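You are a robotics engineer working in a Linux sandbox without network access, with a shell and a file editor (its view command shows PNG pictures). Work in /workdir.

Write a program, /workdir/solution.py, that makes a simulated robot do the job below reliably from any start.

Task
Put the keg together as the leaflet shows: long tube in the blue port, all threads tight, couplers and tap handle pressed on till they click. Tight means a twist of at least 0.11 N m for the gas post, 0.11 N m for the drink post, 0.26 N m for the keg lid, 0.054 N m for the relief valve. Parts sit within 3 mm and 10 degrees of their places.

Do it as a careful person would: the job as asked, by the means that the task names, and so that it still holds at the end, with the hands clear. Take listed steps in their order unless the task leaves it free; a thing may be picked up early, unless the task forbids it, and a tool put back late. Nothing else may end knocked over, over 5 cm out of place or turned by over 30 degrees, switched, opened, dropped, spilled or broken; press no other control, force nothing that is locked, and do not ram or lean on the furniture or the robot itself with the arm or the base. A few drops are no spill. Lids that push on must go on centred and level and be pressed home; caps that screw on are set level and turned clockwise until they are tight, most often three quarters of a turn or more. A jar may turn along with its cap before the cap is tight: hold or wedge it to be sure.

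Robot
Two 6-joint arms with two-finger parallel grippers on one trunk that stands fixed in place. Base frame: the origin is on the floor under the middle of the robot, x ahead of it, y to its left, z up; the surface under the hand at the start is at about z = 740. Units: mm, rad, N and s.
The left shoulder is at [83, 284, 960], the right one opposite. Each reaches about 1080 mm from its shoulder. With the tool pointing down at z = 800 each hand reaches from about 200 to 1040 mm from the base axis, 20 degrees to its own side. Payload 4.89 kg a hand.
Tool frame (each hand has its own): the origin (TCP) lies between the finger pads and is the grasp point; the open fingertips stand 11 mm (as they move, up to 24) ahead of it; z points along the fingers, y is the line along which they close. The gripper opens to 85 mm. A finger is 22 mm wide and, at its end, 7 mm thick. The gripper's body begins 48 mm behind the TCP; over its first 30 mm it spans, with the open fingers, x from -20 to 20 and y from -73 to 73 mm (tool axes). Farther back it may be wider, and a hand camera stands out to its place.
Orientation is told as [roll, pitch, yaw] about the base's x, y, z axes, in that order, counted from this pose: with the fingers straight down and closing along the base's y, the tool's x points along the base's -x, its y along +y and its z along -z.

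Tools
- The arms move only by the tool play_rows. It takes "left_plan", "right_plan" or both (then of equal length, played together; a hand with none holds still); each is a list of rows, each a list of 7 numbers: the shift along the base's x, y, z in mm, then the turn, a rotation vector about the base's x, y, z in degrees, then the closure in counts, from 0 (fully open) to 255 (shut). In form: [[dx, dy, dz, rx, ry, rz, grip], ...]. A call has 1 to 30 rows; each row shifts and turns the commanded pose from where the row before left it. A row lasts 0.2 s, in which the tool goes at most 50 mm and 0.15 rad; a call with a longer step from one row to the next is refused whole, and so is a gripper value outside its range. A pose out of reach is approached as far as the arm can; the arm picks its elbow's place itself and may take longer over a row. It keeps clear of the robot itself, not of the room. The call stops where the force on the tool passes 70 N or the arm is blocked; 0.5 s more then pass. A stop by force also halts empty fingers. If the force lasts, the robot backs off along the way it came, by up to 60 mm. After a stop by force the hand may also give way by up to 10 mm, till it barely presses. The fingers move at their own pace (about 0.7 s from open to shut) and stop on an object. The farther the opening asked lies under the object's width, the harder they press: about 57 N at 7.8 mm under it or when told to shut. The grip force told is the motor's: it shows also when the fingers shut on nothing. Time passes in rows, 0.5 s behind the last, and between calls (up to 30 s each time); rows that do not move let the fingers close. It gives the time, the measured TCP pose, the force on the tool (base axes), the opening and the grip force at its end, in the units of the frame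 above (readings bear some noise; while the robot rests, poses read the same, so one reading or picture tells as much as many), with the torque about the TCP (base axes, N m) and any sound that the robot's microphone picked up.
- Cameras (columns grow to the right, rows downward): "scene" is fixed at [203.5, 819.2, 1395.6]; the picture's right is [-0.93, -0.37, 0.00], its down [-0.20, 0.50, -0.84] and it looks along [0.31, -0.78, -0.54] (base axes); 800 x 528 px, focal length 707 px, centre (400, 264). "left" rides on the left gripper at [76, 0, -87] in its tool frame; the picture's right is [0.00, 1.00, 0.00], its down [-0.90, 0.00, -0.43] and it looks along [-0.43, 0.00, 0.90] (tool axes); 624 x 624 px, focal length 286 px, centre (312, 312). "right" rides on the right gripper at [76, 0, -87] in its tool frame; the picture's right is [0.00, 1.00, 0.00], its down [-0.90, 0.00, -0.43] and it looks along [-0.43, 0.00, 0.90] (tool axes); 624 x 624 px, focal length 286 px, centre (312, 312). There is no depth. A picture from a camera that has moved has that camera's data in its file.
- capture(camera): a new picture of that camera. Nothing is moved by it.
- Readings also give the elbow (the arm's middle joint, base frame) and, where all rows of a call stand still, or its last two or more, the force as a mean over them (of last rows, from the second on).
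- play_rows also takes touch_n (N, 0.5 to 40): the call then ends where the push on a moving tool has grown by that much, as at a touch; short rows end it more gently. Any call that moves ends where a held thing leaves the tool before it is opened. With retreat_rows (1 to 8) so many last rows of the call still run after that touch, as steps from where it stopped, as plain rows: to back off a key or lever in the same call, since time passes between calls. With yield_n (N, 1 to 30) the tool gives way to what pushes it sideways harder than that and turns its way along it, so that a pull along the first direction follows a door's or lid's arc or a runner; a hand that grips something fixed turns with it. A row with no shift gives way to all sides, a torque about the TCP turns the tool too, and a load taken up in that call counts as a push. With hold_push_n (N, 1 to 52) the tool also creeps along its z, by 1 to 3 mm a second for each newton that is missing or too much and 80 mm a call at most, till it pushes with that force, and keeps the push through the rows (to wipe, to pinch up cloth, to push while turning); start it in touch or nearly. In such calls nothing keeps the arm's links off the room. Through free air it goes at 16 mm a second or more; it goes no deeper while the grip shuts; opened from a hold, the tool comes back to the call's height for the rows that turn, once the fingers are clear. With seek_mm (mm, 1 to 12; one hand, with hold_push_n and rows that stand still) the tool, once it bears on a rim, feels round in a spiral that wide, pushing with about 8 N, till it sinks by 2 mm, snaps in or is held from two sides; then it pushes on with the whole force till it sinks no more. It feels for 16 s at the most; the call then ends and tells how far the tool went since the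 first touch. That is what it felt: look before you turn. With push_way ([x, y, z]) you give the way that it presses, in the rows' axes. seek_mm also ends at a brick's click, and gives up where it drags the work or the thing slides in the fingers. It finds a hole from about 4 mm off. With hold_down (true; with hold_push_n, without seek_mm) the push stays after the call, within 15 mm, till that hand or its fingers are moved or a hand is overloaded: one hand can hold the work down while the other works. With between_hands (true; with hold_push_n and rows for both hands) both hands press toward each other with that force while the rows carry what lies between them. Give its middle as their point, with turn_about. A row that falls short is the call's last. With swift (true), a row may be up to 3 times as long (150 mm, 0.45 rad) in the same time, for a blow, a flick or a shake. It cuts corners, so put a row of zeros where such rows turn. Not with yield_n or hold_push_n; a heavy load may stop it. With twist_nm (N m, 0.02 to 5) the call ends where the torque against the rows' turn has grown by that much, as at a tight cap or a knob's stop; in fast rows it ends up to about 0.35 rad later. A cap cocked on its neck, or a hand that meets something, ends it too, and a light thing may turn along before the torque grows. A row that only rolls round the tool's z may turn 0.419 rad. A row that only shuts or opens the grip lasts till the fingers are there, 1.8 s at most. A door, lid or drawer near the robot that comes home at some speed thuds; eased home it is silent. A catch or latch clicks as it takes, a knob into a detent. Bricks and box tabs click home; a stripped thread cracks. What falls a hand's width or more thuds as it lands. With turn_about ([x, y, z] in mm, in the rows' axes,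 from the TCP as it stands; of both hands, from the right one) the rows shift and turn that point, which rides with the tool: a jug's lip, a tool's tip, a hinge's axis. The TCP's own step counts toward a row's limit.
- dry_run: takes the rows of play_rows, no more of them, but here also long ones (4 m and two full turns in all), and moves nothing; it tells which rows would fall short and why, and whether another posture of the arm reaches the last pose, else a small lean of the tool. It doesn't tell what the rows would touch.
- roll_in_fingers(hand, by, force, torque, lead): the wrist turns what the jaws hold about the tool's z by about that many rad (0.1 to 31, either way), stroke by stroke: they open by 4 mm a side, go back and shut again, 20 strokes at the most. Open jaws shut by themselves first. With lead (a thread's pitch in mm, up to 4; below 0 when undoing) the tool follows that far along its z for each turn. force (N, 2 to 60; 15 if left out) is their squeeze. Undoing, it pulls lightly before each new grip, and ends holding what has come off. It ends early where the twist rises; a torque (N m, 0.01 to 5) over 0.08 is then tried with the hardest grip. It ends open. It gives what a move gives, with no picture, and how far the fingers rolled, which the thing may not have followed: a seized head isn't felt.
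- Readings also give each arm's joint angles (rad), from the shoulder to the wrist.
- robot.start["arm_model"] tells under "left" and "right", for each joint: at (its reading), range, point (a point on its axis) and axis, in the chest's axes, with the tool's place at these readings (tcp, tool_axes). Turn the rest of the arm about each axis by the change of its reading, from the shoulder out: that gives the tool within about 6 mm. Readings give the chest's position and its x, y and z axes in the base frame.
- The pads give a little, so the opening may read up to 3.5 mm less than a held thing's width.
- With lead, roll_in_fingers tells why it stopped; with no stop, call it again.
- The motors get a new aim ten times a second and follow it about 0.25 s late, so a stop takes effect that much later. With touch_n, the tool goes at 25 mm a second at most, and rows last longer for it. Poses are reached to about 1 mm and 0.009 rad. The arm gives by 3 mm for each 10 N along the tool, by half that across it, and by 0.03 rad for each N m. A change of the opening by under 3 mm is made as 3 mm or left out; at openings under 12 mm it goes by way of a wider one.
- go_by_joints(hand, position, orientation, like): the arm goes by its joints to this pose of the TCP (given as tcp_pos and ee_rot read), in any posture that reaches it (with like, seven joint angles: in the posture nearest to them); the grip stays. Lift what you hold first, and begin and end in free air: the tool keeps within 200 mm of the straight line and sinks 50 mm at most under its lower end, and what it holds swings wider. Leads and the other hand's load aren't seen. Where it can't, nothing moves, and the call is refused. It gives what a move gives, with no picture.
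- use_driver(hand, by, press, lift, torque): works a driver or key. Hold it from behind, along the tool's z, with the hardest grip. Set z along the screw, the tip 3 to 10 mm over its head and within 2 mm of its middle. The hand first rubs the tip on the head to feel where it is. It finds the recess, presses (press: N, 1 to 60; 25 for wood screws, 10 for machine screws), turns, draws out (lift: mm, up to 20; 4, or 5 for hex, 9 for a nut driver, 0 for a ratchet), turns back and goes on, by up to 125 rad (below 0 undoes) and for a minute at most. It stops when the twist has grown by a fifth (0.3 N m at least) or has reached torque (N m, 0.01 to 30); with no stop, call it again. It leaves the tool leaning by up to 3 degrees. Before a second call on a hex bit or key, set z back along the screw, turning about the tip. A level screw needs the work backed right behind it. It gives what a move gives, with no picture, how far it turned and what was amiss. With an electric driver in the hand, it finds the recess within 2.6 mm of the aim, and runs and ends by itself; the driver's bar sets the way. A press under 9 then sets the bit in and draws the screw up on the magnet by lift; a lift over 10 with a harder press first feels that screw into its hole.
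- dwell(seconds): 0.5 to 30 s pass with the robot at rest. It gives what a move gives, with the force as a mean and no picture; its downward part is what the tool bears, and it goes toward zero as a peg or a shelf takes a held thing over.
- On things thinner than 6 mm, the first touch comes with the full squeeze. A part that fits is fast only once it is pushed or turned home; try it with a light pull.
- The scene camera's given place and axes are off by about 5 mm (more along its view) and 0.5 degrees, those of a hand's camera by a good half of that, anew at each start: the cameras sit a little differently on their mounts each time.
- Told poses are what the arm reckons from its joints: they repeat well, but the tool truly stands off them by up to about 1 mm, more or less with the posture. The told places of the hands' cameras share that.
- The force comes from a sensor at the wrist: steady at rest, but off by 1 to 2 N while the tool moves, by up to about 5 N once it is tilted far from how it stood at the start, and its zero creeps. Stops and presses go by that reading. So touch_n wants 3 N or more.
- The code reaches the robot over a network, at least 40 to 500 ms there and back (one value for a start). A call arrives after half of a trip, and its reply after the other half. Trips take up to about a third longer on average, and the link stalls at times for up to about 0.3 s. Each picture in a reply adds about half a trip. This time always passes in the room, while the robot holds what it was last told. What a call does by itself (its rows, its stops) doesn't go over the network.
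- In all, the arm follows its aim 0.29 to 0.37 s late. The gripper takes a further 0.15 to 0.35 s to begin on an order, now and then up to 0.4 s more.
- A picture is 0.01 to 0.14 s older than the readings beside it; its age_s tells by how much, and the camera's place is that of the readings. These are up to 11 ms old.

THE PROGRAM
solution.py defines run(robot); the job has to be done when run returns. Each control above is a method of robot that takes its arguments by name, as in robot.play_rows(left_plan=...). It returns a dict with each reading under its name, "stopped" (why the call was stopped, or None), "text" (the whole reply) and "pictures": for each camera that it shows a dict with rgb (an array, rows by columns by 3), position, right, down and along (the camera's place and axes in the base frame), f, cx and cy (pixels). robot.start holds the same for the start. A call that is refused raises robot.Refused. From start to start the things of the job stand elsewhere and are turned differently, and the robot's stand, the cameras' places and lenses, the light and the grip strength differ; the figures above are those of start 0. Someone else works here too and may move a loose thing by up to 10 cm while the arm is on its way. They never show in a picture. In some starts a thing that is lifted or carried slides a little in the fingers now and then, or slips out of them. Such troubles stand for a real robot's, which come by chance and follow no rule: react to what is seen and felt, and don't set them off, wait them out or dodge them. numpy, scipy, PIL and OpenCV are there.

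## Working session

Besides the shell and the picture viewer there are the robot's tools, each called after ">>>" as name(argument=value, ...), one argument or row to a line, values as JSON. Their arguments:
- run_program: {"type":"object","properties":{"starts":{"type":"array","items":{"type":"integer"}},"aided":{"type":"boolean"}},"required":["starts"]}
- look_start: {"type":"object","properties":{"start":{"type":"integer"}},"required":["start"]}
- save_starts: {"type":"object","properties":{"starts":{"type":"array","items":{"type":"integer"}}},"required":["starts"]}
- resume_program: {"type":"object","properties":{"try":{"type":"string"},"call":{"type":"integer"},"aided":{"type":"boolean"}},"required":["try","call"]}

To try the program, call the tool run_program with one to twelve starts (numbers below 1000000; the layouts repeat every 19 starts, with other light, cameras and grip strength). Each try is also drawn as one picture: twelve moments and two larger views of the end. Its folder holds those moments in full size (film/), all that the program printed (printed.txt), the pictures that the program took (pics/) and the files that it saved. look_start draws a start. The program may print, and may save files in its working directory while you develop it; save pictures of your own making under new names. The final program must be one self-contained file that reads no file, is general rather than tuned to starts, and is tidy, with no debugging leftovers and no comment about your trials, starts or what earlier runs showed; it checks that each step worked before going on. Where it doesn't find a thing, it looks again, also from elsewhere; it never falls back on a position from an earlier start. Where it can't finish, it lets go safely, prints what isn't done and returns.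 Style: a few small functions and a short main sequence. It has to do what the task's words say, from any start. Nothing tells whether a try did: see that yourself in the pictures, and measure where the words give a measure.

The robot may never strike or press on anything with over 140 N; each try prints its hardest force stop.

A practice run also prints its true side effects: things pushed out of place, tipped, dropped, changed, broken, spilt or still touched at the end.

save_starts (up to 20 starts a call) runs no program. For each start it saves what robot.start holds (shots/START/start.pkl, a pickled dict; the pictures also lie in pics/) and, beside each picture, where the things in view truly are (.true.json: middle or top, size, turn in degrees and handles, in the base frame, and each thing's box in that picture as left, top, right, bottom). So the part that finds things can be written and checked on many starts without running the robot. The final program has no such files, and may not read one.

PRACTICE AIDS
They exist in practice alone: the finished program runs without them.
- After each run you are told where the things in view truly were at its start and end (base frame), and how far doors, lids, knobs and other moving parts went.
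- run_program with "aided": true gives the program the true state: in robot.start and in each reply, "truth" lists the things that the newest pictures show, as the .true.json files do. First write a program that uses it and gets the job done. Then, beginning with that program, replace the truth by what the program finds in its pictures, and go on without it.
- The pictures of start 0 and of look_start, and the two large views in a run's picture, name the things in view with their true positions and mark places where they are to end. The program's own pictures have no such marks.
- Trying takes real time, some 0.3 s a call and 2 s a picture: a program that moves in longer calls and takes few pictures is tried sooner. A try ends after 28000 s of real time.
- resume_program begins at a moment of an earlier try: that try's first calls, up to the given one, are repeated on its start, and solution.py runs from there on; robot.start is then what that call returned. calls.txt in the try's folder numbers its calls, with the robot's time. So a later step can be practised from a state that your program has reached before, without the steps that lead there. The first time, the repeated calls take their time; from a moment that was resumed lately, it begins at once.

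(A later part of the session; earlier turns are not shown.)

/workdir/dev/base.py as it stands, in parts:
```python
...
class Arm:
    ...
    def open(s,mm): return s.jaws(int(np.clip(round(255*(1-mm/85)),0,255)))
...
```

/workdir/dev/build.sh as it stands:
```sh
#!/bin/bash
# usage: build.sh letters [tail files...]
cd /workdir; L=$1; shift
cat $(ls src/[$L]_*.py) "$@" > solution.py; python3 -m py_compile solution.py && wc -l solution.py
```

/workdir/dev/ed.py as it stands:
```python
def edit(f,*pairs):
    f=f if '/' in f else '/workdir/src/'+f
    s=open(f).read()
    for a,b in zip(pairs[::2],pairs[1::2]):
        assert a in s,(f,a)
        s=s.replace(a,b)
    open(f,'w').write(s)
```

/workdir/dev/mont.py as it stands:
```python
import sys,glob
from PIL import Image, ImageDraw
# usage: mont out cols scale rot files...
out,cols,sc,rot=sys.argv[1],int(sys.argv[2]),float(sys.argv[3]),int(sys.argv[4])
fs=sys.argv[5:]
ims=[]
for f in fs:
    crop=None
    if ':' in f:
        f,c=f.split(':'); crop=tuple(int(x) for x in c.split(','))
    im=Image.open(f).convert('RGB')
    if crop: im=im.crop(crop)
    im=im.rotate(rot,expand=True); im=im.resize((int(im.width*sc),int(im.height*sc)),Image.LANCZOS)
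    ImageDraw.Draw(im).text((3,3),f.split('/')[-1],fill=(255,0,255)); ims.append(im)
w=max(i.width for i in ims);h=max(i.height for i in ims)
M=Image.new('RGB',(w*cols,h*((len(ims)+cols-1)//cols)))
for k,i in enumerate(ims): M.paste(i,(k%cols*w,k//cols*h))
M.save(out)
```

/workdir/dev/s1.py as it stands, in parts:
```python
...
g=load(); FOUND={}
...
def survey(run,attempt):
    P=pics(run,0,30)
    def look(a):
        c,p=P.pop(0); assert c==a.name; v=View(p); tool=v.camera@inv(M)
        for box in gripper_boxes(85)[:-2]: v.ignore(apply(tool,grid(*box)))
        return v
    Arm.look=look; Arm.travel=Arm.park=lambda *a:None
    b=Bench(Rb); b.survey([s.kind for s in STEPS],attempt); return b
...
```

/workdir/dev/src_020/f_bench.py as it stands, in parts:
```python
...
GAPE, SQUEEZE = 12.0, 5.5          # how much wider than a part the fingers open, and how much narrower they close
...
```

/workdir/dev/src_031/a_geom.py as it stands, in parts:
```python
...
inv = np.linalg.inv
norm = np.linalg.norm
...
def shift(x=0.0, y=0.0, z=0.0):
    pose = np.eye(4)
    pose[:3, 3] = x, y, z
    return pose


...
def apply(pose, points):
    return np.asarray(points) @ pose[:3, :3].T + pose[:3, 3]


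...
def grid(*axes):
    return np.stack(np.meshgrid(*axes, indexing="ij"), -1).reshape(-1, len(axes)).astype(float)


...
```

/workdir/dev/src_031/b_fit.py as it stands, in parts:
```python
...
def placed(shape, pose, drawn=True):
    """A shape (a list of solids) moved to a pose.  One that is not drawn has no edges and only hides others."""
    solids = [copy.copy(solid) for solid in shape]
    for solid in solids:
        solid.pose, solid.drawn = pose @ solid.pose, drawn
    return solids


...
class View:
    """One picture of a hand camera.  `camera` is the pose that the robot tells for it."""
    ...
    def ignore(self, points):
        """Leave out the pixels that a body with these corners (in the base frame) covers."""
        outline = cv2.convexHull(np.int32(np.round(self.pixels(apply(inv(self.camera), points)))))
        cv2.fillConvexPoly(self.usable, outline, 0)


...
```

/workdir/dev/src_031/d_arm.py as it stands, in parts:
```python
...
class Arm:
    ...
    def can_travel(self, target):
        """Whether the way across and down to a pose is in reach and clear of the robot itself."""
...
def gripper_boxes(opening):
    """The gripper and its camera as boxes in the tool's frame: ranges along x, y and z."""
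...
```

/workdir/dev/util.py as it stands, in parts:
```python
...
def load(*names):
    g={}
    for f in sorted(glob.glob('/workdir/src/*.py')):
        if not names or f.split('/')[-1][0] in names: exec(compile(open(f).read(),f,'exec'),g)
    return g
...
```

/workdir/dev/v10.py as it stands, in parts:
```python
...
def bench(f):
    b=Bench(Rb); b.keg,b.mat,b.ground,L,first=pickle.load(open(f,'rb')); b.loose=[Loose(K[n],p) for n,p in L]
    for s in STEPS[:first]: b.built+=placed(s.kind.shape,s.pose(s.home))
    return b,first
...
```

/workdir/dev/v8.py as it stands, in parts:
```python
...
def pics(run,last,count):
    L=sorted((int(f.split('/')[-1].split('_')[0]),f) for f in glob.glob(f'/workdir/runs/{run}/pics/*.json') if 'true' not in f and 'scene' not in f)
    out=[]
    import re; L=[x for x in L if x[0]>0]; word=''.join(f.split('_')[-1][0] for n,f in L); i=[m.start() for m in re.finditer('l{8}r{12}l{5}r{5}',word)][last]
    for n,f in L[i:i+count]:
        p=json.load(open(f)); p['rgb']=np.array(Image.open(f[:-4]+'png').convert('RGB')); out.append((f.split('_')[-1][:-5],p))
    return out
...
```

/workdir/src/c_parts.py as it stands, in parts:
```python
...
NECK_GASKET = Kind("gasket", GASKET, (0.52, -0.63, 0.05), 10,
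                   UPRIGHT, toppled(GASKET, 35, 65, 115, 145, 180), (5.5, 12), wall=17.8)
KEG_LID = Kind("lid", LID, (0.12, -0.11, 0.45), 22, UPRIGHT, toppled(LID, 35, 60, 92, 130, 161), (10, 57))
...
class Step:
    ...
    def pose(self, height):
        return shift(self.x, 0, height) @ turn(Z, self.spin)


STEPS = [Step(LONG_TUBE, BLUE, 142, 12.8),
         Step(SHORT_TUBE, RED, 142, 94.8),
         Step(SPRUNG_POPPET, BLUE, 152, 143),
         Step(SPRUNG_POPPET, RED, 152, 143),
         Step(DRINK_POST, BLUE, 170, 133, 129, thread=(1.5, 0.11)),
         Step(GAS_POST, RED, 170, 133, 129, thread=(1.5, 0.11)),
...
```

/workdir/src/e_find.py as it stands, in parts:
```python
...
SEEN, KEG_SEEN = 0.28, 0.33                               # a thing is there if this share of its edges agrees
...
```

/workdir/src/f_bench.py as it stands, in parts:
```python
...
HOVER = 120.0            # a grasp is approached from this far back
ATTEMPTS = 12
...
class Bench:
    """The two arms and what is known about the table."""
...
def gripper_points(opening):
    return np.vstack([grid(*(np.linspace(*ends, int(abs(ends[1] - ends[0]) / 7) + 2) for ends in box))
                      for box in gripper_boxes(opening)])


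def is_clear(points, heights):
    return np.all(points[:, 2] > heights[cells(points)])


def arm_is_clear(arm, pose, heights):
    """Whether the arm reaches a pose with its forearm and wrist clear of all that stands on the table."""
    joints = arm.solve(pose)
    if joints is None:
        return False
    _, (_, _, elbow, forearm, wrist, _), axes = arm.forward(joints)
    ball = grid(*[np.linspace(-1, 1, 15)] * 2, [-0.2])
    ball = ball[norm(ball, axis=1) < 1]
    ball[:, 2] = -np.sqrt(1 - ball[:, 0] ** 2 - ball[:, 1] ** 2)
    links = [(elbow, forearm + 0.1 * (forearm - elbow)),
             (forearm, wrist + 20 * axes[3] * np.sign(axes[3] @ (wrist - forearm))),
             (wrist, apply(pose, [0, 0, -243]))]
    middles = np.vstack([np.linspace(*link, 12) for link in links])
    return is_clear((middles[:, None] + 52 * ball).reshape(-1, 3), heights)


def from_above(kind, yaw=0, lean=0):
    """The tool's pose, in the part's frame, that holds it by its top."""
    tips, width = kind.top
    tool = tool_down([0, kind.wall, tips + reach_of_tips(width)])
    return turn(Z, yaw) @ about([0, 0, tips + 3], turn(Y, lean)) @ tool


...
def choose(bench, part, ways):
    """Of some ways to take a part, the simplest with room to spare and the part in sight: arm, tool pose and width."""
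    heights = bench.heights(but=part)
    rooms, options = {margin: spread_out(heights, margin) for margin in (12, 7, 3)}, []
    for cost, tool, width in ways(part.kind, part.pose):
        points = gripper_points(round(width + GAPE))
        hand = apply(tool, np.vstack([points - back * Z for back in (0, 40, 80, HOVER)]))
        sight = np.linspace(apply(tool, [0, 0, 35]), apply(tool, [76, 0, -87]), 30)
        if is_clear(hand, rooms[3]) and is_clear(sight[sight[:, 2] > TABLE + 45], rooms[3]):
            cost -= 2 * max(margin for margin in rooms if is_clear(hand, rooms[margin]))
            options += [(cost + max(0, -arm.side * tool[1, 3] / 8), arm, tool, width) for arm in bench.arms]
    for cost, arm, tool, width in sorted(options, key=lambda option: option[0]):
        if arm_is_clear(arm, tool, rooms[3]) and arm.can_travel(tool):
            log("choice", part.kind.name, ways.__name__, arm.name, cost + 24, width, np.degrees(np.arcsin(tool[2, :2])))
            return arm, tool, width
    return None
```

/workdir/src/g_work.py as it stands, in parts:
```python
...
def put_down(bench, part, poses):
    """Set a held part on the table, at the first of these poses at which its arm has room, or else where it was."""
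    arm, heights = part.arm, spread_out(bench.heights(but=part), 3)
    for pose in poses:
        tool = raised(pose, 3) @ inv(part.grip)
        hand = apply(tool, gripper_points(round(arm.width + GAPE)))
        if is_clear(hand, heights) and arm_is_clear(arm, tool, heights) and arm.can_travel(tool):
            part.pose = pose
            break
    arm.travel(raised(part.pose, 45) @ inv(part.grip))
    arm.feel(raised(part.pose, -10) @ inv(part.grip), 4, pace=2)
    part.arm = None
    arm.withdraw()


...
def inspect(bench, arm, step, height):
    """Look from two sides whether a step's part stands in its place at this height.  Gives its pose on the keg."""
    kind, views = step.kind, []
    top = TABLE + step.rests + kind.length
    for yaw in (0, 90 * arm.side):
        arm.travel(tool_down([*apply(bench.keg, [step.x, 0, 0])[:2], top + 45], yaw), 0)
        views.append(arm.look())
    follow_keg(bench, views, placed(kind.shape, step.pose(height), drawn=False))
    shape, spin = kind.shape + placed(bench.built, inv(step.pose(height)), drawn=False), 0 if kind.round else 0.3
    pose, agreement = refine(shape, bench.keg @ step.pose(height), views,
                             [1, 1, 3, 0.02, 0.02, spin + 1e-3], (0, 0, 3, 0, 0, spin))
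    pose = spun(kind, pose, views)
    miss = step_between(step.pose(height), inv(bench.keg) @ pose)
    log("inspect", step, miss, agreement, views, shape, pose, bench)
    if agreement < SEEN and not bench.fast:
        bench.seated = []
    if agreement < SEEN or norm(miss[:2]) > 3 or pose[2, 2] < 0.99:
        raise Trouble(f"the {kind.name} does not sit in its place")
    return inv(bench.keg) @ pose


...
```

```bash
cd /workdir; cat dev/s1.py; cat dev/s5.py; cat dev/z_drop.py; cat runs/033_start99/printed.txt
```

```text
# offline survey regression: s1.py attempt run...
import os; os.environ['OMP_NUM_THREADS']=os.environ['OPENBLAS_NUM_THREADS']='1'
from util import *
import cv2,re; cv2.setNumThreads(1)
from PIL import Image
g=load(); FOUND={}
g['log']=lambda *a:FOUND.__setitem__(a[1].name,a[2]) if a[0]=='found' else None; globals().update(g)
from v8 import pics,Rb
NAMES={'long tube':'long dip tube','short tube':'short gas tube','poppet':'sprung poppet','gasket':'neck gasket','lid':'keg lid'}
def truth(layout):
    T={}
    for c in('left','right','scene'):
        t=json.load(open(f'/workdir/shots/{layout}/pics/000_{c}.true.json')); t=t.get('things',t) if isinstance(t,dict) else t
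        for x in t:
            l=T.setdefault(x['name'],[])
            if all(norm(np.subtract(o['centre'],x['centre']))>5 for o in l): l.append(x)
    return T
M=np.eye(4); M[:3,:3]=Rotation.from_matrix(np.array([[0,1,0],[-.9,0,-.43],[-.43,0,.9]]).T).as_matrix(); M[:3,3]=76,0,-87
def survey(run,attempt):
    P=pics(run,0,30)
    def look(a):
        c,p=P.pop(0); assert c==a.name; v=View(p); tool=v.camera@inv(M)
        for box in gripper_boxes(85)[:-2]: v.ignore(apply(tool,grid(*box)))
        return v
    Arm.look=look; Arm.travel=Arm.park=lambda *a:None
    b=Bench(Rb); b.survey([s.kind for s in STEPS],attempt); return b
if __name__=='__main__':
  for run in sys.argv[2:]:
    t0=time.time(); lay=int(run.split('start')[1])%19; T=truth(lay)
    try: b=survey(run,int(sys.argv[1]))
    except Exception as e: print(run,'ERR',repr(e)); continue
    out=[]
    for name,f in FOUND.items():
        k=next(s.kind for s in STEPS if s.kind.name==name); l=T.get(NAMES.get(name,name),[])
        def err(p):
            q=skin(k.shape,p); c=(q.min(0)+q.max(0))/2
            return min([norm(np.subtract(t['centre'],c)) for t in l],default=-1)
        e=[(m,err(p)) for m,p in f]; n=1+(name=='poppet')
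        good=[m for m,d in e if d<8]; bad=[m for m,d in e if d>=12]
        ratio=(good[n-1] if len(good)>=n else 0)/max(bad+[.012])
        if ratio<1.5 or any(d>=8 for m,d in e[:n]): out.append('%s %s'%(name,[(round(float(m),3),round(float(d))) for m,d in e[:3]]))
    print(run,'L%d'%lay,'%ds'%(time.time()-t0),'; '.join(out),flush=True)
# bench of a survey -> pickle; s5.py run k first
from s1 import *
g['log']=lambda *a:print(a[1].name,[(round(float(m),3),a[1].mark(p).round().tolist(),round(np.degrees(np.arccos(np.clip(p[2,2],-1,1))))) for m,p in a[2][:4]]) if a[0]=='found' else None
run,k,first=sys.argv[1],int(sys.argv[2]),int(sys.argv[3]); P=pics(run,k,30)
def look(a):
    c,p=P.pop(0); assert c==a.name; v=View(p); tool=v.camera@inv(M)
    for box in gripper_boxes(85)[:-2]: v.ignore(apply(tool,grid(*box)))
    return v
Arm.look=look; Arm.travel=Arm.park=lambda *a:None; Arm.can_travel=lambda *a:True
b=Bench(Rb)
for s in STEPS[:first]: b.built+=placed(s.kind.shape,s.pose(s.home))
b.survey([s.kind for s in STEPS[first:]],int(k!=0))
pickle.dump((b.keg,b.mat,b.ground,[(p.kind.name,p.pose) for p in b.loose],first),open(f'/tmp/bench_{run}_{k}.pkl','wb'))
g['log']=lambda *a:print(a)
for p in b.loose:
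    if p.kind is STEPS[first].kind and k:
        print(run,p.kind.name,p.kind.mark(p.pose).round(),p.pose[2,2].round(2),[choose(b,p,w) is not None for w in (grasps,pinches)])

ATTEMPTS=10
import os
_pick=pick_up; RNG=np.random.default_rng(int.from_bytes(os.urandom(4),'little')); TODROP=[STEPS[i] for i in RNG.choice(12,5,replace=False)]
_bring=bring; CUR=[None]
def bring(bench,step):
    CUR[0]=step
    return _bring(bench,step)
def pick_up(bench,part):
    _pick(bench,part)
    if CUR[0] not in TODROP: return
    TODROP.remove(CUR[0])
    a=part.arm; h=RNG.uniform(30,200)
    a.move(raised(a.pose,h-30)); a.jaws(a.width+5); RB[0].dwell(seconds=2); RB[0].capture(camera='scene'); PICS.pop()
    say('DROP',part.kind.name,round(h),np.round(a.pose[:2,3]),tr(part.kind,None,a.pose[:3,3]))
    raise Trouble('dropped')
Trouble: the right arm was stopped: stopped in row 7 (right hand): the held thing left the tool; the commanded pose is now the measured one
Trouble: the gasket does not sit in its place
Trouble: the gasket does not sit in its place
Trouble: the gasket does not sit in its place
Trouble: the gasket does not sit in its place
Trouble: the gasket does not sit in its place
Trouble: the gasket is not home
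Trouble: the gasket does not sit in its place
Trouble: the gasket does not sit in its place
Trouble: the gasket does not sit in its place
Trouble: the gasket does not sit in its place
Trouble: the gasket does not sit in its place
Not done: gasket, lid, relief valve, gas coupler, tap coupler, tap handle
```

```bash
cd /workdir; cat > /tmp/e.py <<'EOF'
from ed import edit
edit('f_bench.py','''def arm_is_clear(arm, pose, heights):''','''def swept(tool, width):
    """Points of the hand, open for this width, on its way along its fingers to a pose."""
    points = gripper_points(round(width + GAPE))
    return apply(tool, np.vstack([points - back * Z for back in (0, 40, 80, HOVER)]))


def arm_is_clear(arm, pose, heights):''',
'''def from_above(kind, yaw=0, lean=0):''','''def can_come(arm, tool, heights):
    """Whether the arm has room to bring its hand along the fingers to a pose, and to draw it back."""
    return all(arm_is_clear(arm, tool @ shift(z=-back), heights) for back in (0, 60, HOVER)) and arm.can_travel(tool)


def from_above(kind, yaw=0, lean=0):''',
'''        points = gripper_points(round(width + GAPE))
        hand = apply(tool, np.vstack([points - back * Z for back in (0, 40, 80, HOVER)]))
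        sight = np.linspace(apply(tool, [0, 0, 35]), apply(tool, [76, 0, -87]), 30)
''','''        hand, sight = swept(tool, width), np.linspace(apply(tool, [0, 0, 35]), apply(tool, [76, 0, -87]), 30)
''',
'''        if arm_is_clear(arm, tool, rooms[3]) and arm.can_travel(tool):''','''        if can_come(arm, tool, rooms[3]):''')
edit('g_work.py','''        hand = apply(tool, gripper_points(round(arm.width + GAPE)))
        if is_clear(hand, heights) and arm_is_clear(arm, tool, heights) and arm.can_travel(tool):''','''        if is_clear(swept(tool, arm.width), heights) and can_come(arm, tool, heights):''')
EOF
dev/py /tmp/e.py; head -30 dev/v8.py; ls runs/033_start99/pics | grep png | wc -l;  ls runs/033_start99/pics | grep png | tail -70 | tr '\n' ' '; grep -h "inspect" runs/03[01]*/log.txt | awk '{k=$4" "$5; sub(/ \[.*/,"",k); for(i=1;i<=NF;i++) if($i=="T"){print k, $(i-1); break}}' | sort | awk '{v=$NF; $NF=""; a[$0]=a[$0]" "v} END{for(k in a) print k,a[k]}'
```

```text
# rebuild the bench of a survey from saved pictures: v8.py run last_call first_step width
import os; os.environ['OMP_NUM_THREADS']=os.environ['OPENBLAS_NUM_THREADS']='1'
from util import *
import cv2; cv2.setNumThreads(1)
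from PIL import Image
g=load(); g['log']=lambda *a:print(a[1].name,[(round(float(m),3),a[1].mark(p)[:2].round().tolist(),'SL'[not g['stands'](p)]) for m,p in a[2][:3]]) if a[0]=='found' else None; globals().update(g)
def pics(run,last,count):
    L=sorted((int(f.split('/')[-1].split('_')[0]),f) for f in glob.glob(f'/workdir/runs/{run}/pics/*.json') if 'true' not in f and 'scene' not in f)
    out=[]
    import re; L=[x for x in L if x[0]>0]; word=''.join(f.split('_')[-1][0] for n,f in L); i=[m.start() for m in re.finditer('l{8}r{12}l{5}r{5}',word)][last]
    for n,f in L[i:i+count]:
        p=json.load(open(f)); p['rgb']=np.array(Image.open(f[:-4]+'png').convert('RGB')); out.append((f.split('_')[-1][:-5],p))
    return out
S=pickle.load(open('/workdir/shots/0/start.pkl','rb'))
class Rb: start=S
if __name__=='__main__':
    run,last,first=sys.argv[1],int(sys.argv[2]),int(sys.argv[3]); P=pics(run,last,30)
    M=np.eye(4); M[:3,:3]=Rotation.from_matrix(np.array([[0,1,0],[-.9,0,-.43],[-.43,0,.9]]).T).as_matrix(); M[:3,3]=76,0,-87
    def look(a):
        c,p=P.pop(0); assert c==a.name; v=View(p); tool=v.camera@inv(M)
        for box in gripper_boxes(float(sys.argv[4]) if c=='left' else float(sys.argv[5]))[:-2]: v.ignore(apply(tool,grid(*box)))
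        return v
    Arm.look=look; Arm.travel=Arm.park=lambda *a:None
    b=Bench(Rb)
    for s in STEPS[:first]: b.built+=placed(s.kind.shape,s.pose(s.home))
    b.survey([s.kind for s in STEPS[first:]],1)
    pickle.dump((b.keg,b.mat,b.ground,[(p.kind.name,p.pose) for p in b.loose],first),open(f'/tmp/bench_{run}_{last}.pkl','wb'))
    print([(p.kind.name,p.pose[:3,3].round().tolist(),stands(p.pose)) for p in b.loose][-5:])
453
745_right.png 750_right.png 752_right.png 754_right.png 762_left.png 765_left.png 768_left.png 770_left.png 772_left.png 782_right.png 784_right.png 786_right.png 788_right.png 790_right.png 799_left.png 801_left.png 811_left.png 814_left.png 816_left.png 823_left.png 825_left.png 827_left.png 834_left.png 836_left.png 842_right.png 845_right.png 847_right.png 850_right.png 853_right.png 857_right.png 859_right.png 861_right.png 864_right.png 868_right.png 871_right.png 873_right.png 879_left.png 881_left.png 883_left.png 885_left.png 887_left.png 899_right.png 903_right.png 907_right.png 909_right.png 911_right.png 917_left.png 919_left.png 931_left.png 935_left.png 938_left.png 941_left.png 943_left.png 948_left.png 951_left.png 953_left.png 962_right.png 965_right.png 968_right.png 970_right.png 974_right.png 978_right.png 980_right.png 982_right.png 985_right.png 987_right.png 989_right.png 991_right.png 997_left.png 999_left.png relief valve   0.42 0.42 0.42 0.43 0.45 0.49 0.49 0.49 0.50 0.50 0.51 0.52 0.52 0.53 0.55 0.56
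lid   0.47 0.47 0.47 0.48 0.50 0.50 0.50 0.51 0.53 0.53 0.54 0.54 0.55 0.58 0.58 0.59
tap coupler   0.48 0.48 0.49 0.50 0.52 0.53 0.53 0.53 0.54 0.55 0.56 0.56 0.57 0.57 0.59 0.59
gas post   0.43 0.45 0.46 0.49 0.49 0.49 0.51 0.52 0.52 0.52 0.52 0.53 0.53 0.53 0.54 0.55
gas coupler   0.46 0.47 0.50 0.50 0.50 0.50 0.50 0.51 0.52 0.52 0.53 0.54 0.55 0.55 0.56 0.57
gasket   0.56 0.58 0.59 0.59 0.59 0.61 0.61 0.62
drink post   0.44 0.44 0.44 0.45 0.48 0.48 0.51 0.51 0.52 0.53 0.54 0.55 0.55 0.56 0.56 0.56
tap handle   0.40 0.40 0.43 0.43 0.44 0.44 0.44 0.45 0.45 0.45 0.46 0.46 0.46 0.46 0.47 0.47
long tube   0.39 0.43 0.48 0.50 0.50 0.51 0.51 0.52
short tube   0.44 0.47 0.48 0.49 0.49 0.50 0.52 0.54
poppet   0.42 0.44 0.46 0.48 0.48 0.48 0.49 0.50 0.52 0.53 0.53 0.54 0.56 0.56 0.56 0.56
```

```bash
cd /workdir; cat > dev/s6.py <<'EOF'
# inspect on the two pictures after survey k: s6.py run first k...
from s1 import *
run,first=sys.argv[1],int(sys.argv[2])
for k in map(int,sys.argv[3:]):
    P=pics(run,k,32)
    def look(a):
        c,p=P.pop(0); v=View(p); tool=v.camera@inv(M); a=b.arms[c=='right']; v.camera=v.camera@a.mount
        for box in gripper_boxes(40)[:-2]: v.ignore(apply(tool,grid(*box)))
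        return v
    Arm.look=look; Arm.travel=Arm.park=lambda *a:None; Bench.find_parts=lambda *a,**k:None
    b=Bench(Rb)
    for s in STEPS[:first]: b.built+=placed(s.kind.shape,s.pose(s.home))
    b.survey([],1)
    g['log']=lambda *a:print(k,a[1].kind.name,a[2][:3],round(a[3],2)) if a[0]=='inspect' else None
    Q=list(P)
    for st in STEPS[first:]:
        P[:]=Q
        try: inspect(b,b.arms[0],st,st.rests)
        except Trouble as t: pass
        if st.kind is KEG_LID: break
EOF
(dev/py s6.py 033_start99 6 1 2 3 4 5 & dev/py s6.py 033_start99 6 6 7 8 9 10 & wait); nproc
```

```text
1 gasket [0.19 0.13 0.61] 0.26
1 lid [0.17 0.4  0.7 ] 0.13
2 gasket [0.18 0.08 0.55] 0.26
2 lid [0.15 0.41 1.44] 0.13
3 gasket [0.31 0.15 0.6 ] 0.26
3 lid [0.33 0.35 1.53] 0.14
4 gasket [0.08 0.22 1.06] 0.27
4 lid [-0.07  0.14  0.47] 0.14
5 gasket [0.24 0.18 0.81] 0.25
5 lid [0.26 0.38 0.42] 0.14
6 gasket [0.36 0.11 0.44] 0.24
6 lid [ 0.2  -0.03 -0.43] 0.14
7 gasket [0.19 0.17 0.91] 0.27
7 lid [0.11 0.11 0.07] 0.13
8 gasket [0.14 0.19 0.92] 0.26
8 lid [-0.    0.17 -0.02] 0.13
9 gasket [0.18 0.19 0.58] 0.27
9 lid [0.06 0.42 1.58] 0.14
10 gasket [0.15 0.25 1.04] 0.25
10 lid [0.57 0.05 1.29] 0.14
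2
```

```bash
cd /workdir; grep -n "def swept\|def can_come" src/*.py; cat > /tmp/e.py <<'EOF'
from ed import edit
edit('g_work.py','''    if agreement < SEEN and not bench.fast:
        bench.seated = []
    if agreement < SEEN or norm(miss[:2]) > 3 or pose[2, 2] < 0.99:''','''    seen = agreement > (0.4 if kind is NECK_GASKET else SEEN)            # the bare neck's rims are like the gasket's
    if not seen and not bench.fast:
        bench.seated = []
    if not seen or norm(miss[:2]) > 3 or pose[2, 2] < 0.99:''')
EOF
dev/py /tmp/e.py; awk 'length>120{print FILENAME": "FNR}' src/*.py; grep -h "inspect gasket" runs/*/log.txt | awk '{for(i=1;i<=NF;i++) if($i=="T"||$i=="none"){print $(i-1); break}}' | sort | tr '\n' ' '
```

```text
src/f_bench.py:140:def swept(tool, width):
src/f_bench.py:162:def can_come(arm, tool, heights):
0.52 0.53 0.55 0.56 0.56 0.56 0.57 0.57 0.57 0.58 0.58 0.58 0.58 0.59 0.59 0.59 0.59 0.59 0.60 0.60 0.61 0.61 0.62 0.62 0.63 0.63 0.63 0.65 
```

```bash
cd /workdir; (timeout 560 dev/py s1.py 0 032_start95 032_start96 032_start97 032_start98 > /tmp/a.txt 2>&1 & timeout 560 dev/py s1.py 0 033_start99 033_start101 033_start102 033_start103 > /tmp/b.txt 2>&1 & wait); cat /tmp/a.txt /tmp/b.txt
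```

```text
032_start95 L0 77s tap coupler [(0.082, 8), (0.051, 26), (0.012, 371)]; gas coupler [(0.067, 3), (0.057, 3), (0.049, 13)]
032_start96 L1 68s tap coupler [(0.083, 11), (0.05, 32), (0.012, 327)]; gas coupler [(0.072, 3), (0.068, 3), (0.052, 13)]; poppet [(0.163, 209), (0.13, 1), (0.019, 187)]
032_start97 L2 76s 
032_start98 L3 79s 
033_start99 L4 77s tap coupler [(0.105, 10), (0.071, 29), (0.013, 123)]
033_start101 L6 68s 
033_start102 L7 77s tap coupler [(0.077, 12), (0.045, 30), (0.01, 114)]; gas coupler [(0.056, 5), (0.039, 13), (0.014, 4)]
033_start103 L8 78s tap coupler [(0.064, 12), (0.042, 25), (0.011, 164)]
```

```bash
cd /workdir; ls dev; grep -l "resume\|FIRST" dev/*.py; sed -n 555,580p runs/033_start99/calls.txt
```

```text
base.py
base0.py
build.sh
clean.sh
clean_032.py
ed.py
groups.pkl
groups.py
lay.py
mont.py
ortho.py
py
rh.py
s1.py
s2.py
s3.py
s4.py
s5.py
s6.py
seeat.py
src_020
src_025
src_028
src_030
src_031
t1.py
t1.txt
t10.py
t11.py
t12.py
t2.py
t2.txt
t3.py
t4.py
t5.py
t6.py
t7.py
t8.py
t9.py
tune.py
u1.py
u2.py
u3.py
u4.py
util.py
v1.py
v10.py
v2.py
v3.py
v4.py
v5.py
v6.py
v7.py
v8.py
v9.py
w0.py
why.py
x1.py
x2.py
x3.py
x4.py
x5.py
x6.py
x_common.py
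y1.py
y2.py
y3.py
y4.py
y5.py
y_common.py
z_drop.py
z_flip.py
555 1148.3 s play_rows
556 1148.6 s capture
557 1154.1 s play_rows
558 1154.3 s capture
559 1156.4 s play_rows
560 1157.5 s play_rows
561 1158.6 s play_rows
562 1159.8 s play_rows
563 1160.9 s play_rows
564 1161.2 s capture
565 1163.0 s play_rows
566 1164.2 s play_rows
567 1164.5 s capture
568 1166.5 s play_rows
569 1167.6 s play_rows
570 1167.9 s capture
571 1169.7 s play_rows
572 1170.0 s capture
573 1171.9 s play_rows
574 1172.2 s capture
575 1177.4 s play_rows
576 1177.7 s capture
577 1183.0 s play_rows
578 1188.6 s play_rows
579 1190.8 s play_rows
580 1191.9 s play_rows
```

```bash
cd /workdir; cat > dev/z_first.py <<'EOF'

DONE=STEPS[:6]; STEPS[:]=STEPS[6:]; ATTEMPTS=6
_B=Bench.__init__
def _b(s,robot):
    if 'arm_model' not in robot.start: robot.start['arm_model']=pickle.load(open('/workdir/shots/0/start.pkl','rb'))['arm_model']
    _B(s,robot); [s.built.extend(placed(d.kind.shape,d.pose(d.home))) for d in DONE]
Bench.__init__=_b
_survey=Bench.survey
Bench.survey=lambda b,kinds,attempt:_survey(b,kinds,attempt+1)
EOF
dev/build.sh a-g dev/y_common.py dev/y2.py dev/z_first.py; sed -n 520,556p runs/033_start99/calls.txt | tr '\n' ';'; sed -n 580,640p runs/033_start99/calls.txt | tr '\n' ';'
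```

```text
1478 solution.py
520 1094.3 s play_rows;521 1094.6 s capture;522 1096.5 s play_rows;523 1097.7 s play_rows;524 1097.9 s capture;525 1103.6 s play_rows;526 1104.7 s play_rows;527 1105.0 s capture;528 1107.1 s play_rows;529 1107.4 s capture;530 1112.9 s play_rows;531 1114.1 s play_rows;532 1115.2 s play_rows;533 1116.3 s play_rows;534 1117.5 s play_rows;535 1117.7 s capture;536 1119.6 s play_rows;537 1120.8 s play_rows;538 1121.0 s capture;539 1122.9 s play_rows;540 1123.2 s capture;541 1125.7 s play_rows;542 1126.9 s play_rows;543 1130.8 s play_rows;544 1131.9 s play_rows;545 1132.2 s capture;546 1134.1 s play_rows;547 1135.2 s play_rows;548 1135.5 s capture;549 1137.6 s play_rows;550 1138.7 s play_rows;551 1139.8 s play_rows;552 1140.0 s capture;553 1145.7 s play_rows;554 1146.1 s capture;555 1148.3 s play_rows;556 1148.6 s capture;580 1191.9 s play_rows;581 1192.2 s capture;582 1193.7 s play_rows;583 1193.9 s capture;584 1197.6 s play_rows;585 1197.9 s capture;586 1204.1 s play_rows;587 1205.2 s play_rows;588 1206.4 s play_rows;589 1207.5 s play_rows;590 1207.8 s capture;591 1211.1 s play_rows;592 1212.2 s play_rows;593 1213.3 s play_rows;594 1214.4 s play_rows;595 1215.5 s play_rows;596 1215.8 s capture;597 1217.5 s play_rows;598 1223.0 s play_rows;599 1224.1 s play_rows;600 1237.4 s play_rows;601 1238.6 s play_rows;602 1239.7 s play_rows;603 1240.9 s play_rows;604 1242.0 s play_rows;605 1242.3 s capture;606 1243.5 s play_rows;607 1244.7 s play_rows;608 1246.0 s play_rows;609 1246.3 s capture;610 1250.0 s play_rows;611 1250.2 s capture;612 1256.3 s play_rows;613 1256.5 s capture;614 1259.8 s play_rows;615 1260.0 s capture;616 1261.7 s play_rows;617 1262.9 s play_rows;618 1268.5 s play_rows;619 1269.7 s play_rows;620 1303.3 s play_rows;621 1305.1 s play_rows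;622 1306.3 s play_rows;623 1306.5 s capture;624 1310.2 s play_rows;625 1310.5 s capture;626 1315.0 s play_rows;627 1316.1 s play_rows;628 1321.4 s play_rows;629 1322.6 s play_rows;630 1326.3 s play_rows;631 1327.4 s play_rows;632 1328.5 s play_rows;633 1328.8 s capture;634 1331.0 s play_rows;635 1332.1 s play_rows;636 1333.2 s play_rows;637 1334.3 s play_rows;638 1334.6 s capture;639 1336.7 s play_rows;640 1337.0 s capture;
```

>>> resume_program(
  try="033_start99",
  call=576,
  aided=true,
)

```text
start 99: the program ran to its end; ended at 2992 s after 870 calls; force stops 0; side effects: none; picture: runs/035_start99/film.png
truly, at the start (base frame, mm): small keg middle [493.0, 67.0, 813.0], turned 85.0 degrees; short gas tube middle [636.0, 60.0, 769.0], turned -139.0 degrees; sprung poppet middle [525.0, 283.0, 753.0], turned -78.0 degrees; long dip tube middle [533.0, 200.0, 813.0], turned -94.0 degrees; sprung poppet middle [763.0, 117.0, 753.0], turned -72.0 degrees; neck gasket middle [414.0, -88.0, 745.0], turned 175.0 degrees; gas post middle [709.0, 138.0, 751.0], turned -158.0 degrees; gas coupler middle [540.0, -234.0, 753.0], turned -139.0 degrees; drink post middle [650.0, 295.0, 751.0], turned 149.0 degrees; tap coupler middle [425.0, -176.0, 750.0], turned -169.0 degrees; keg lid middle [621.0, -112.0, 755.0], turned 33.0 degrees; relief valve middle [611.0, -192.0, 750.0], turned 96.0 degrees; tap handle middle [521.0, -125.0, 750.0], turned -27.0 degrees; end panel middle [600.0, -286.0, 844.0], turned -90.0 degrees; end panel middle [600.0, -322.0, 844.0], turned -90.0 degrees; tube rack middle [460.0, 204.0, 757.0], turned -94.0 degrees
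truly, at the end (base frame, mm): small keg middle [493.0, 67.0, 813.0], turned 85.0 degrees; sprung poppet middle [499.0, 128.0, 897.0], turned -78.0 degrees; sprung poppet middle [488.0, 5.0, 897.0], turned -72.0 degrees; neck gasket middle [408.0, -79.0, 745.0], turned 90.0 degrees; gas post middle [487.0, 5.0, 890.0], turned 99.0 degrees; gas coupler middle [601.0, 35.0, 762.0], turned -163.0 degrees; drink post middle [499.0, 128.0, 890.0], turned 85.0 degrees; tap coupler middle [419.0, -176.0, 750.0], turned 176.0 degrees; keg lid middle [621.0, -112.0, 755.0], turned 33.0 degrees; relief valve middle [611.0, -192.0, 750.0], turned 96.0 degrees; tap handle middle [607.0, -245.0, 750.0], turned -163.0 degrees; carrying handle middle [426.0, -555.0, 761.0], turned 0.0 degrees; handle rest middle [425.0, -555.0, 749.0], turned -90.0 degrees; carrier base middle [545.0, -555.0, 746.0], turned -90.0 degrees; wooden lid middle [430.0, 395.0, 754.0], turned -90.0 degrees; side slat middle [540.0, -394.0, 771.0], turned 0.0 degrees
Trouble: there is no room for a hand at the gasket
Trouble: the gasket is not where it was seen
Trouble: the right arm was stopped: stopped in row 3 (right hand): the held thing left the tool; the commanded pose is now the measured one
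Trouble: the right arm was stopped: stopped in row 3 (right hand): the held thing left the tool; the commanded pose is now the measured one
Trouble: the gasket is not where it was seen
Trouble: the gasket is not where it was seen
Not done: gasket, lid, relief valve, gas coupler, tap coupler, tap handle
```

```bash
cd /workdir; grep -v "dry_run every" runs/035_start99/log.txt | grep -vE "found (lid|relief|tap)" | cut -c1-200; ls runs/035_start99/*.jpg | xargs -n1 basename | tr '\n' ' '
```

```text
#84 t1319 cal 0.488 [-0.41 -1.08  0.88 -0.01 -0.   -0.    1.14 -0.79 -0.02]
#99 t1357 cal 0.514 [ 2.92 -1.98 -7.82  0.   -0.   -0.   -1.25  0.73  0.  ]
   tilts [0, 161, 161] T [621.0, -112.0, 755.0] z[ 0. 30.] tilt 0 yaw 33.0
#99 t1357 found gas coupler [(0.01, 11), (0.008, 12), (0.008, 11)]
   tilts [65, 65, 115] T [562.0, -239.0, 759.0] z[-11.  49.] tilt 59 yaw 101.0
#99 t1357 found gasket [(0.026, 3), (0.022, 3), (0.014, 3)]
#99 t1357 trouble there is no room for a hand at the gasket
#193 t1536 cal 0.491 [-0.2  -0.12  0.01  0.    0.    0.    0.01 -0.68  0.01]
#212 t1579 cal 0.522 [ 0.26 -0.12  0.12 -0.   -0.   -0.   -1.19  0.56  0.  ]
   tilts [0, 161, 161] T [621.0, -112.0, 755.0] z[ 0. 30.] tilt 0 yaw 33.0
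#212 t1579 found gas coupler [(0.01, 396), (0.01, 13), (0.009, 10)]
   tilts [65, 65, 55] T [562.0, -239.0, 759.0] z[-11.  49.] tilt 59 yaw 101.0
#212 t1579 found gasket [(0.011, 3), (0.008, 3), (0.005, 2)]
#213 t1579 choice gasket pinches right -8.751 37.942 [ -7.88 -10.  ]
#220 t1621 pre gasket 0.43 [ 0.26  1.38 -2.16] margin 0.34
#222 t1628 pre gasket 0.50 [-0.03  0.87 -2.1 ] margin 0.50
#224 t1636 pre gasket 0.45 [ 0.09  0.95 -2.01] margin 0.32
#226 t1645 pre gasket 0.39 [-0.42  0.2  -2.02] margin 0.08
#227 t1657 grasp gasket right w 37.5 gf 23.4 lean 9
#240 t1682 choice gasket pinches right -166.618 47.892 [ -0. -10.]
#245 t1692 pre gasket 0.24 [37.1   9.24  0.45] margin 0.01
#245 t1692 trouble the gasket is not where it was seen
#330 t1840 cal 0.495 [-0.04 -0.18  0.04 -0.    0.    0.    1.23 -1.69  0.01]
#351 t1887 cal 0.528 [-0.34  0.14 -0.09  0.    0.    0.   -1.2   0.71  0.  ]
   tilts [0, 161, 161] T [621.0, -112.0, 755.0] z[ 0. 30.] tilt 0 yaw 33.0
#351 t1887 found gas coupler [(0.035, 3), (0.017, 14), (0.009, 13)]
   tilts [35, 35, 145] T [533.0, -211.0, 757.0] z[-9. 43.] tilt 52 yaw 152.0
#351 t1887 found gasket [(0.03, 4), (0.03, 4), (0.013, 1)]
#352 t1887 choice gasket pinches right -176.812 47.793 [ -7.88 -10.  ]
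#359 t1926 pre gasket 0.41 [ 0.45  0.46 -3.11] margin 0.24
#364 t1938 choice gasket pinches right -183.02 47.934 [ -0. -10.]
#369 t1947 pre gasket 0.48 [ 0.15  0.18 -3.05] margin 0.29
#371 t1954 pre gasket 0.51 [ 0.35  0.41 -2.94] margin 0.58
#373 t1961 pre gasket 0.50 [ 0.35  0.55 -2.84] margin 0.43
#375 t1969 pre gasket 0.43 [ 0.92 -0.18 -2.78] margin 0.22
#376 t1976 grasp gasket right w 46.8 gf 28.3 lean 10
   #377 play_rows stopped in row 3 (right hand): the held thing left the tool; the commanded pose is now the measured one
#377 t1978 trouble the right arm was stopped: stopped in row 3 (right hand): the held thing left the tool; the commanded pose is now the measured one
#470 t2132 cal 0.496 [ 0.14  0.23  0.06  0.   -0.   -0.    1.02 -0.73  0.01]
#487 t2174 cal 0.517 [ 0.38  0.15  0.17  0.   -0.   -0.   -1.2   0.62  0.  ]
   tilts [0, 161, 161] T [621.0, -112.0, 755.0] z[ 0. 30.] tilt 0 yaw 33.0
#487 t2174 found gas coupler [(0.015, 18), (0.011, 21), (0.011, 12)]
   tilts [55, 56, 35] T [523.0, -211.0, 757.0] z[-9. 44.] tilt 54 yaw 158.0
#487 t2174 found gasket [(0.043, 4), (0.022, 4), (0.011, 5)]
#488 t2174 choice gasket pinches right -108.498 47.952 [23.61 10.  ]
#495 t2217 pre gasket 0.43 [-0.81  0.64 -3.61] margin 0.30
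#497 t2225 pre gasket 0.42 [-0.67  0.61 -3.49] margin 0.51
#499 t2232 pre gasket 0.45 [-1.01  0.8  -3.32] margin 0.49
#501 t2241 pre gasket 0.52 [-1.13  0.41 -3.05] margin 0.53
#502 t2249 grasp gasket right w 46.8 gf 27.9 lean 26
   #503 play_rows stopped in row 3 (right hand): the held thing left the tool; the commanded pose is now the measured one
#503 t2251 trouble the right arm was stopped: stopped in row 3 (right hand): the held thing left the tool; the commanded pose is now the measured one
#605 t2416 cal 0.486 [-0.38 -0.08 -0.12 -0.    0.    0.    0.07 -0.75  0.01]
#621 t2455 cal 0.52 [-0.64 -0.09 -0.15 -0.    0.    0.   -1.24  0.57  0.  ]
   tilts [0, 161, 161] T [621.0, -112.0, 755.0] z[ 0. 30.] tilt 0 yaw 33.0
#621 t2455 found gas coupler [(0.013, 13), (0.011, 19), (0.011, 18)]
   tilts [54, 35, 55] T [514.0, -210.0, 757.0] z[-9. 44.] tilt 54 yaw 157.0
#621 t2455 found gasket [(0.019, 4), (0.013, 4), (0.012, 4)]
#622 t2455 choice gasket pinches right -179.338 47.993 [-0.  0.]
#629 t2495 pre gasket 0.47 [ 0.05  0.43 -3.48] margin 0.31
#631 t2503 pre gasket 0.47 [ 0.26  0.83 -3.42] margin 0.47
#633 t2510 pre gasket 0.43 [ 0.59  0.34 -3.41] margin 0.34
#635 t2518 pre gasket 0.36 [ 1.38  1.21 -3.3 ] margin 0.32
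#636 t2530 grasp gasket right w 50.0 gf 34.2 lean 0
   #641 play_rows heard: thud, thud
#651 t2560 choice gasket grasps right 0.0 12 [ 9.22 -0.27]
#657 t2570 pre gasket 0.08 [ 28.03  34.72 -12.16] margin 0.16
#657 t2570 trouble the gasket is not where it was seen
#746 t2719 cal 0.492 [-0.04 -0.05  0.12 -0.    0.    0.    0.24 -1.69  0.01]
#763 t2759 cal 0.522 [ 0.66  0.4   0.03  0.   -0.   -0.   -1.34  0.59  0.  ]
   tilts [0, 161, 12] T [621.0, -112.0, 755.0] z[ 0. 30.] tilt 0 yaw 33.0
#763 t2759 found gas coupler [(0.126, 3), (0.101, 4), (0.014, 2)]
   tilts [180, 0, 20] T [588.0, -65.0, 745.0] z[ 0. 10.] tilt 180 yaw 78.0
#763 t2759 found gasket [(0.111, 1), (0.079, 2), (0.028, 7)]
#764 t2759 choice gasket pinches right 178.217 47.989 [-0.  0.]
#771 t2802 pre gasket 0.57 [1.15 0.26 0.32] margin 1.15
#773 t2806 pre gasket 0.59 [ 1.45 -0.1   0.48] margin 1.33
#775 t2809 pre gasket 0.52 [ 1.24 -0.03  0.66] margin 1.19
#777 t2811 pre gasket 0.50 [ 1.01 -0.19  0.7 ] margin 1.15
   #781 play_rows stopped in row 1 (right hand): the held thing left the tool; the commanded pose is now the measured one
#783 t2824 grasp gasket right w 19.2 gf 23.5 lean 0
#804 t2859 choice gasket pinches right -10.345 47.989 [8. 0.]
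#811 t2873 pre gasket 0.47 [ 0.5   0.41 -0.04] margin 0.29
#815 t2886 choice gasket pinches right 177.295 48.002 [-0.  0.]
#821 t2896 pre gasket 0.55 [0.49 0.49 0.09] margin 1.12
#823 t2901 pre gasket 0.57 [0.07 0.68 0.31] margin 1.29
#825 t2903 pre gasket 0.55 [0.28 0.59 0.36] margin 1.25
#827 t2906 pre gasket 0.53 [0.16 0.96 0.35] margin 1.21
   #831 play_rows stopped in row 1 (right hand): the held thing left the tool; the commanded pose is now the measured one
#833 t2918 grasp gasket right w 17.2 gf 38.2 lean 0
#855 t2956 choice gasket pinches right -38.63 44.66 [ 52.82 -10.  ]
#863 t2972 pre gasket 0.23 [  2.73   5.73 -11.41] margin 0.01
#863 t2972 trouble the gasket is not where it was seen
o001_pre_gasket.jpg o002_pre_gasket.jpg o003_pre_gasket.jpg o004_pre_gasket.jpg o005_pre_gasket.jpg o006_pre_gasket.jpg o007_pre_gasket.jpg o008_pre_gasket.jpg o009_pre_gasket.jpg o010_pre_gasket.jpg o011_pre_gasket.jpg o012_pre_gasket.jpg o013_pre_gasket.jpg o014_pre_gasket.jpg o015_pre_gasket.jpg o016_pre_gasket.jpg o017_pre_gasket.jpg o018_pre_gasket.jpg o019_pre_gasket.jpg o020_pre_gasket.jpg o021_pre_gasket.jpg o022_pre_gasket.jpg o023_pre_gasket.jpg o024_pre_gasket.jpg o025_pre_gasket.jpg o026_pre_gasket.jpg o027_pre_gasket.jpg o028_pre_gasket.jpg o029_pre_gasket.jpg 
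```

```bash
cd /workdir; ls -l --time-style=full-iso runs/035_start99/{solution.py,log.txt,film.png,o001*,o029*} solution.py dev/z_first.py runs/034_start7*/film.png runs/033_start*/film.png runs/032_start*/film.png | awk '{print $7,$9}'; cd runs/035_start99; python3 /workdir/dev/mont.py /tmp/m.jpg 6 0.5 0 o003* o004* o005* o008* o010* o014* o018* o019* o020* o023* o024* o029*
```

```text
05:18:13.327182560 dev/z_first.py
00:00:00.000000000 runs/032_start95/film.png
00:00:00.000000000 runs/032_start96/film.png
00:00:00.000000000 runs/032_start97/film.png
00:00:00.000000000 runs/032_start98/film.png
00:00:00.000000000 runs/033_start101/film.png
00:00:00.000000000 runs/033_start102/film.png
00:00:00.000000000 runs/033_start103/film.png
00:00:00.000000000 runs/033_start99/film.png
00:00:00.000000000 runs/034_start76/film.png
00:00:00.000000000 runs/034_start79/film.png
00:00:00.000000000 runs/035_start99/film.png
05:59:37.671693868 runs/035_start99/log.txt
05:39:09.491235543 runs/035_start99/o001_pre_gasket.jpg
05:59:37.671693868 runs/035_start99/o029_pre_gasket.jpg
05:19:10.655324672 runs/035_start99/solution.py
05:18:13.339590657 solution.py
```

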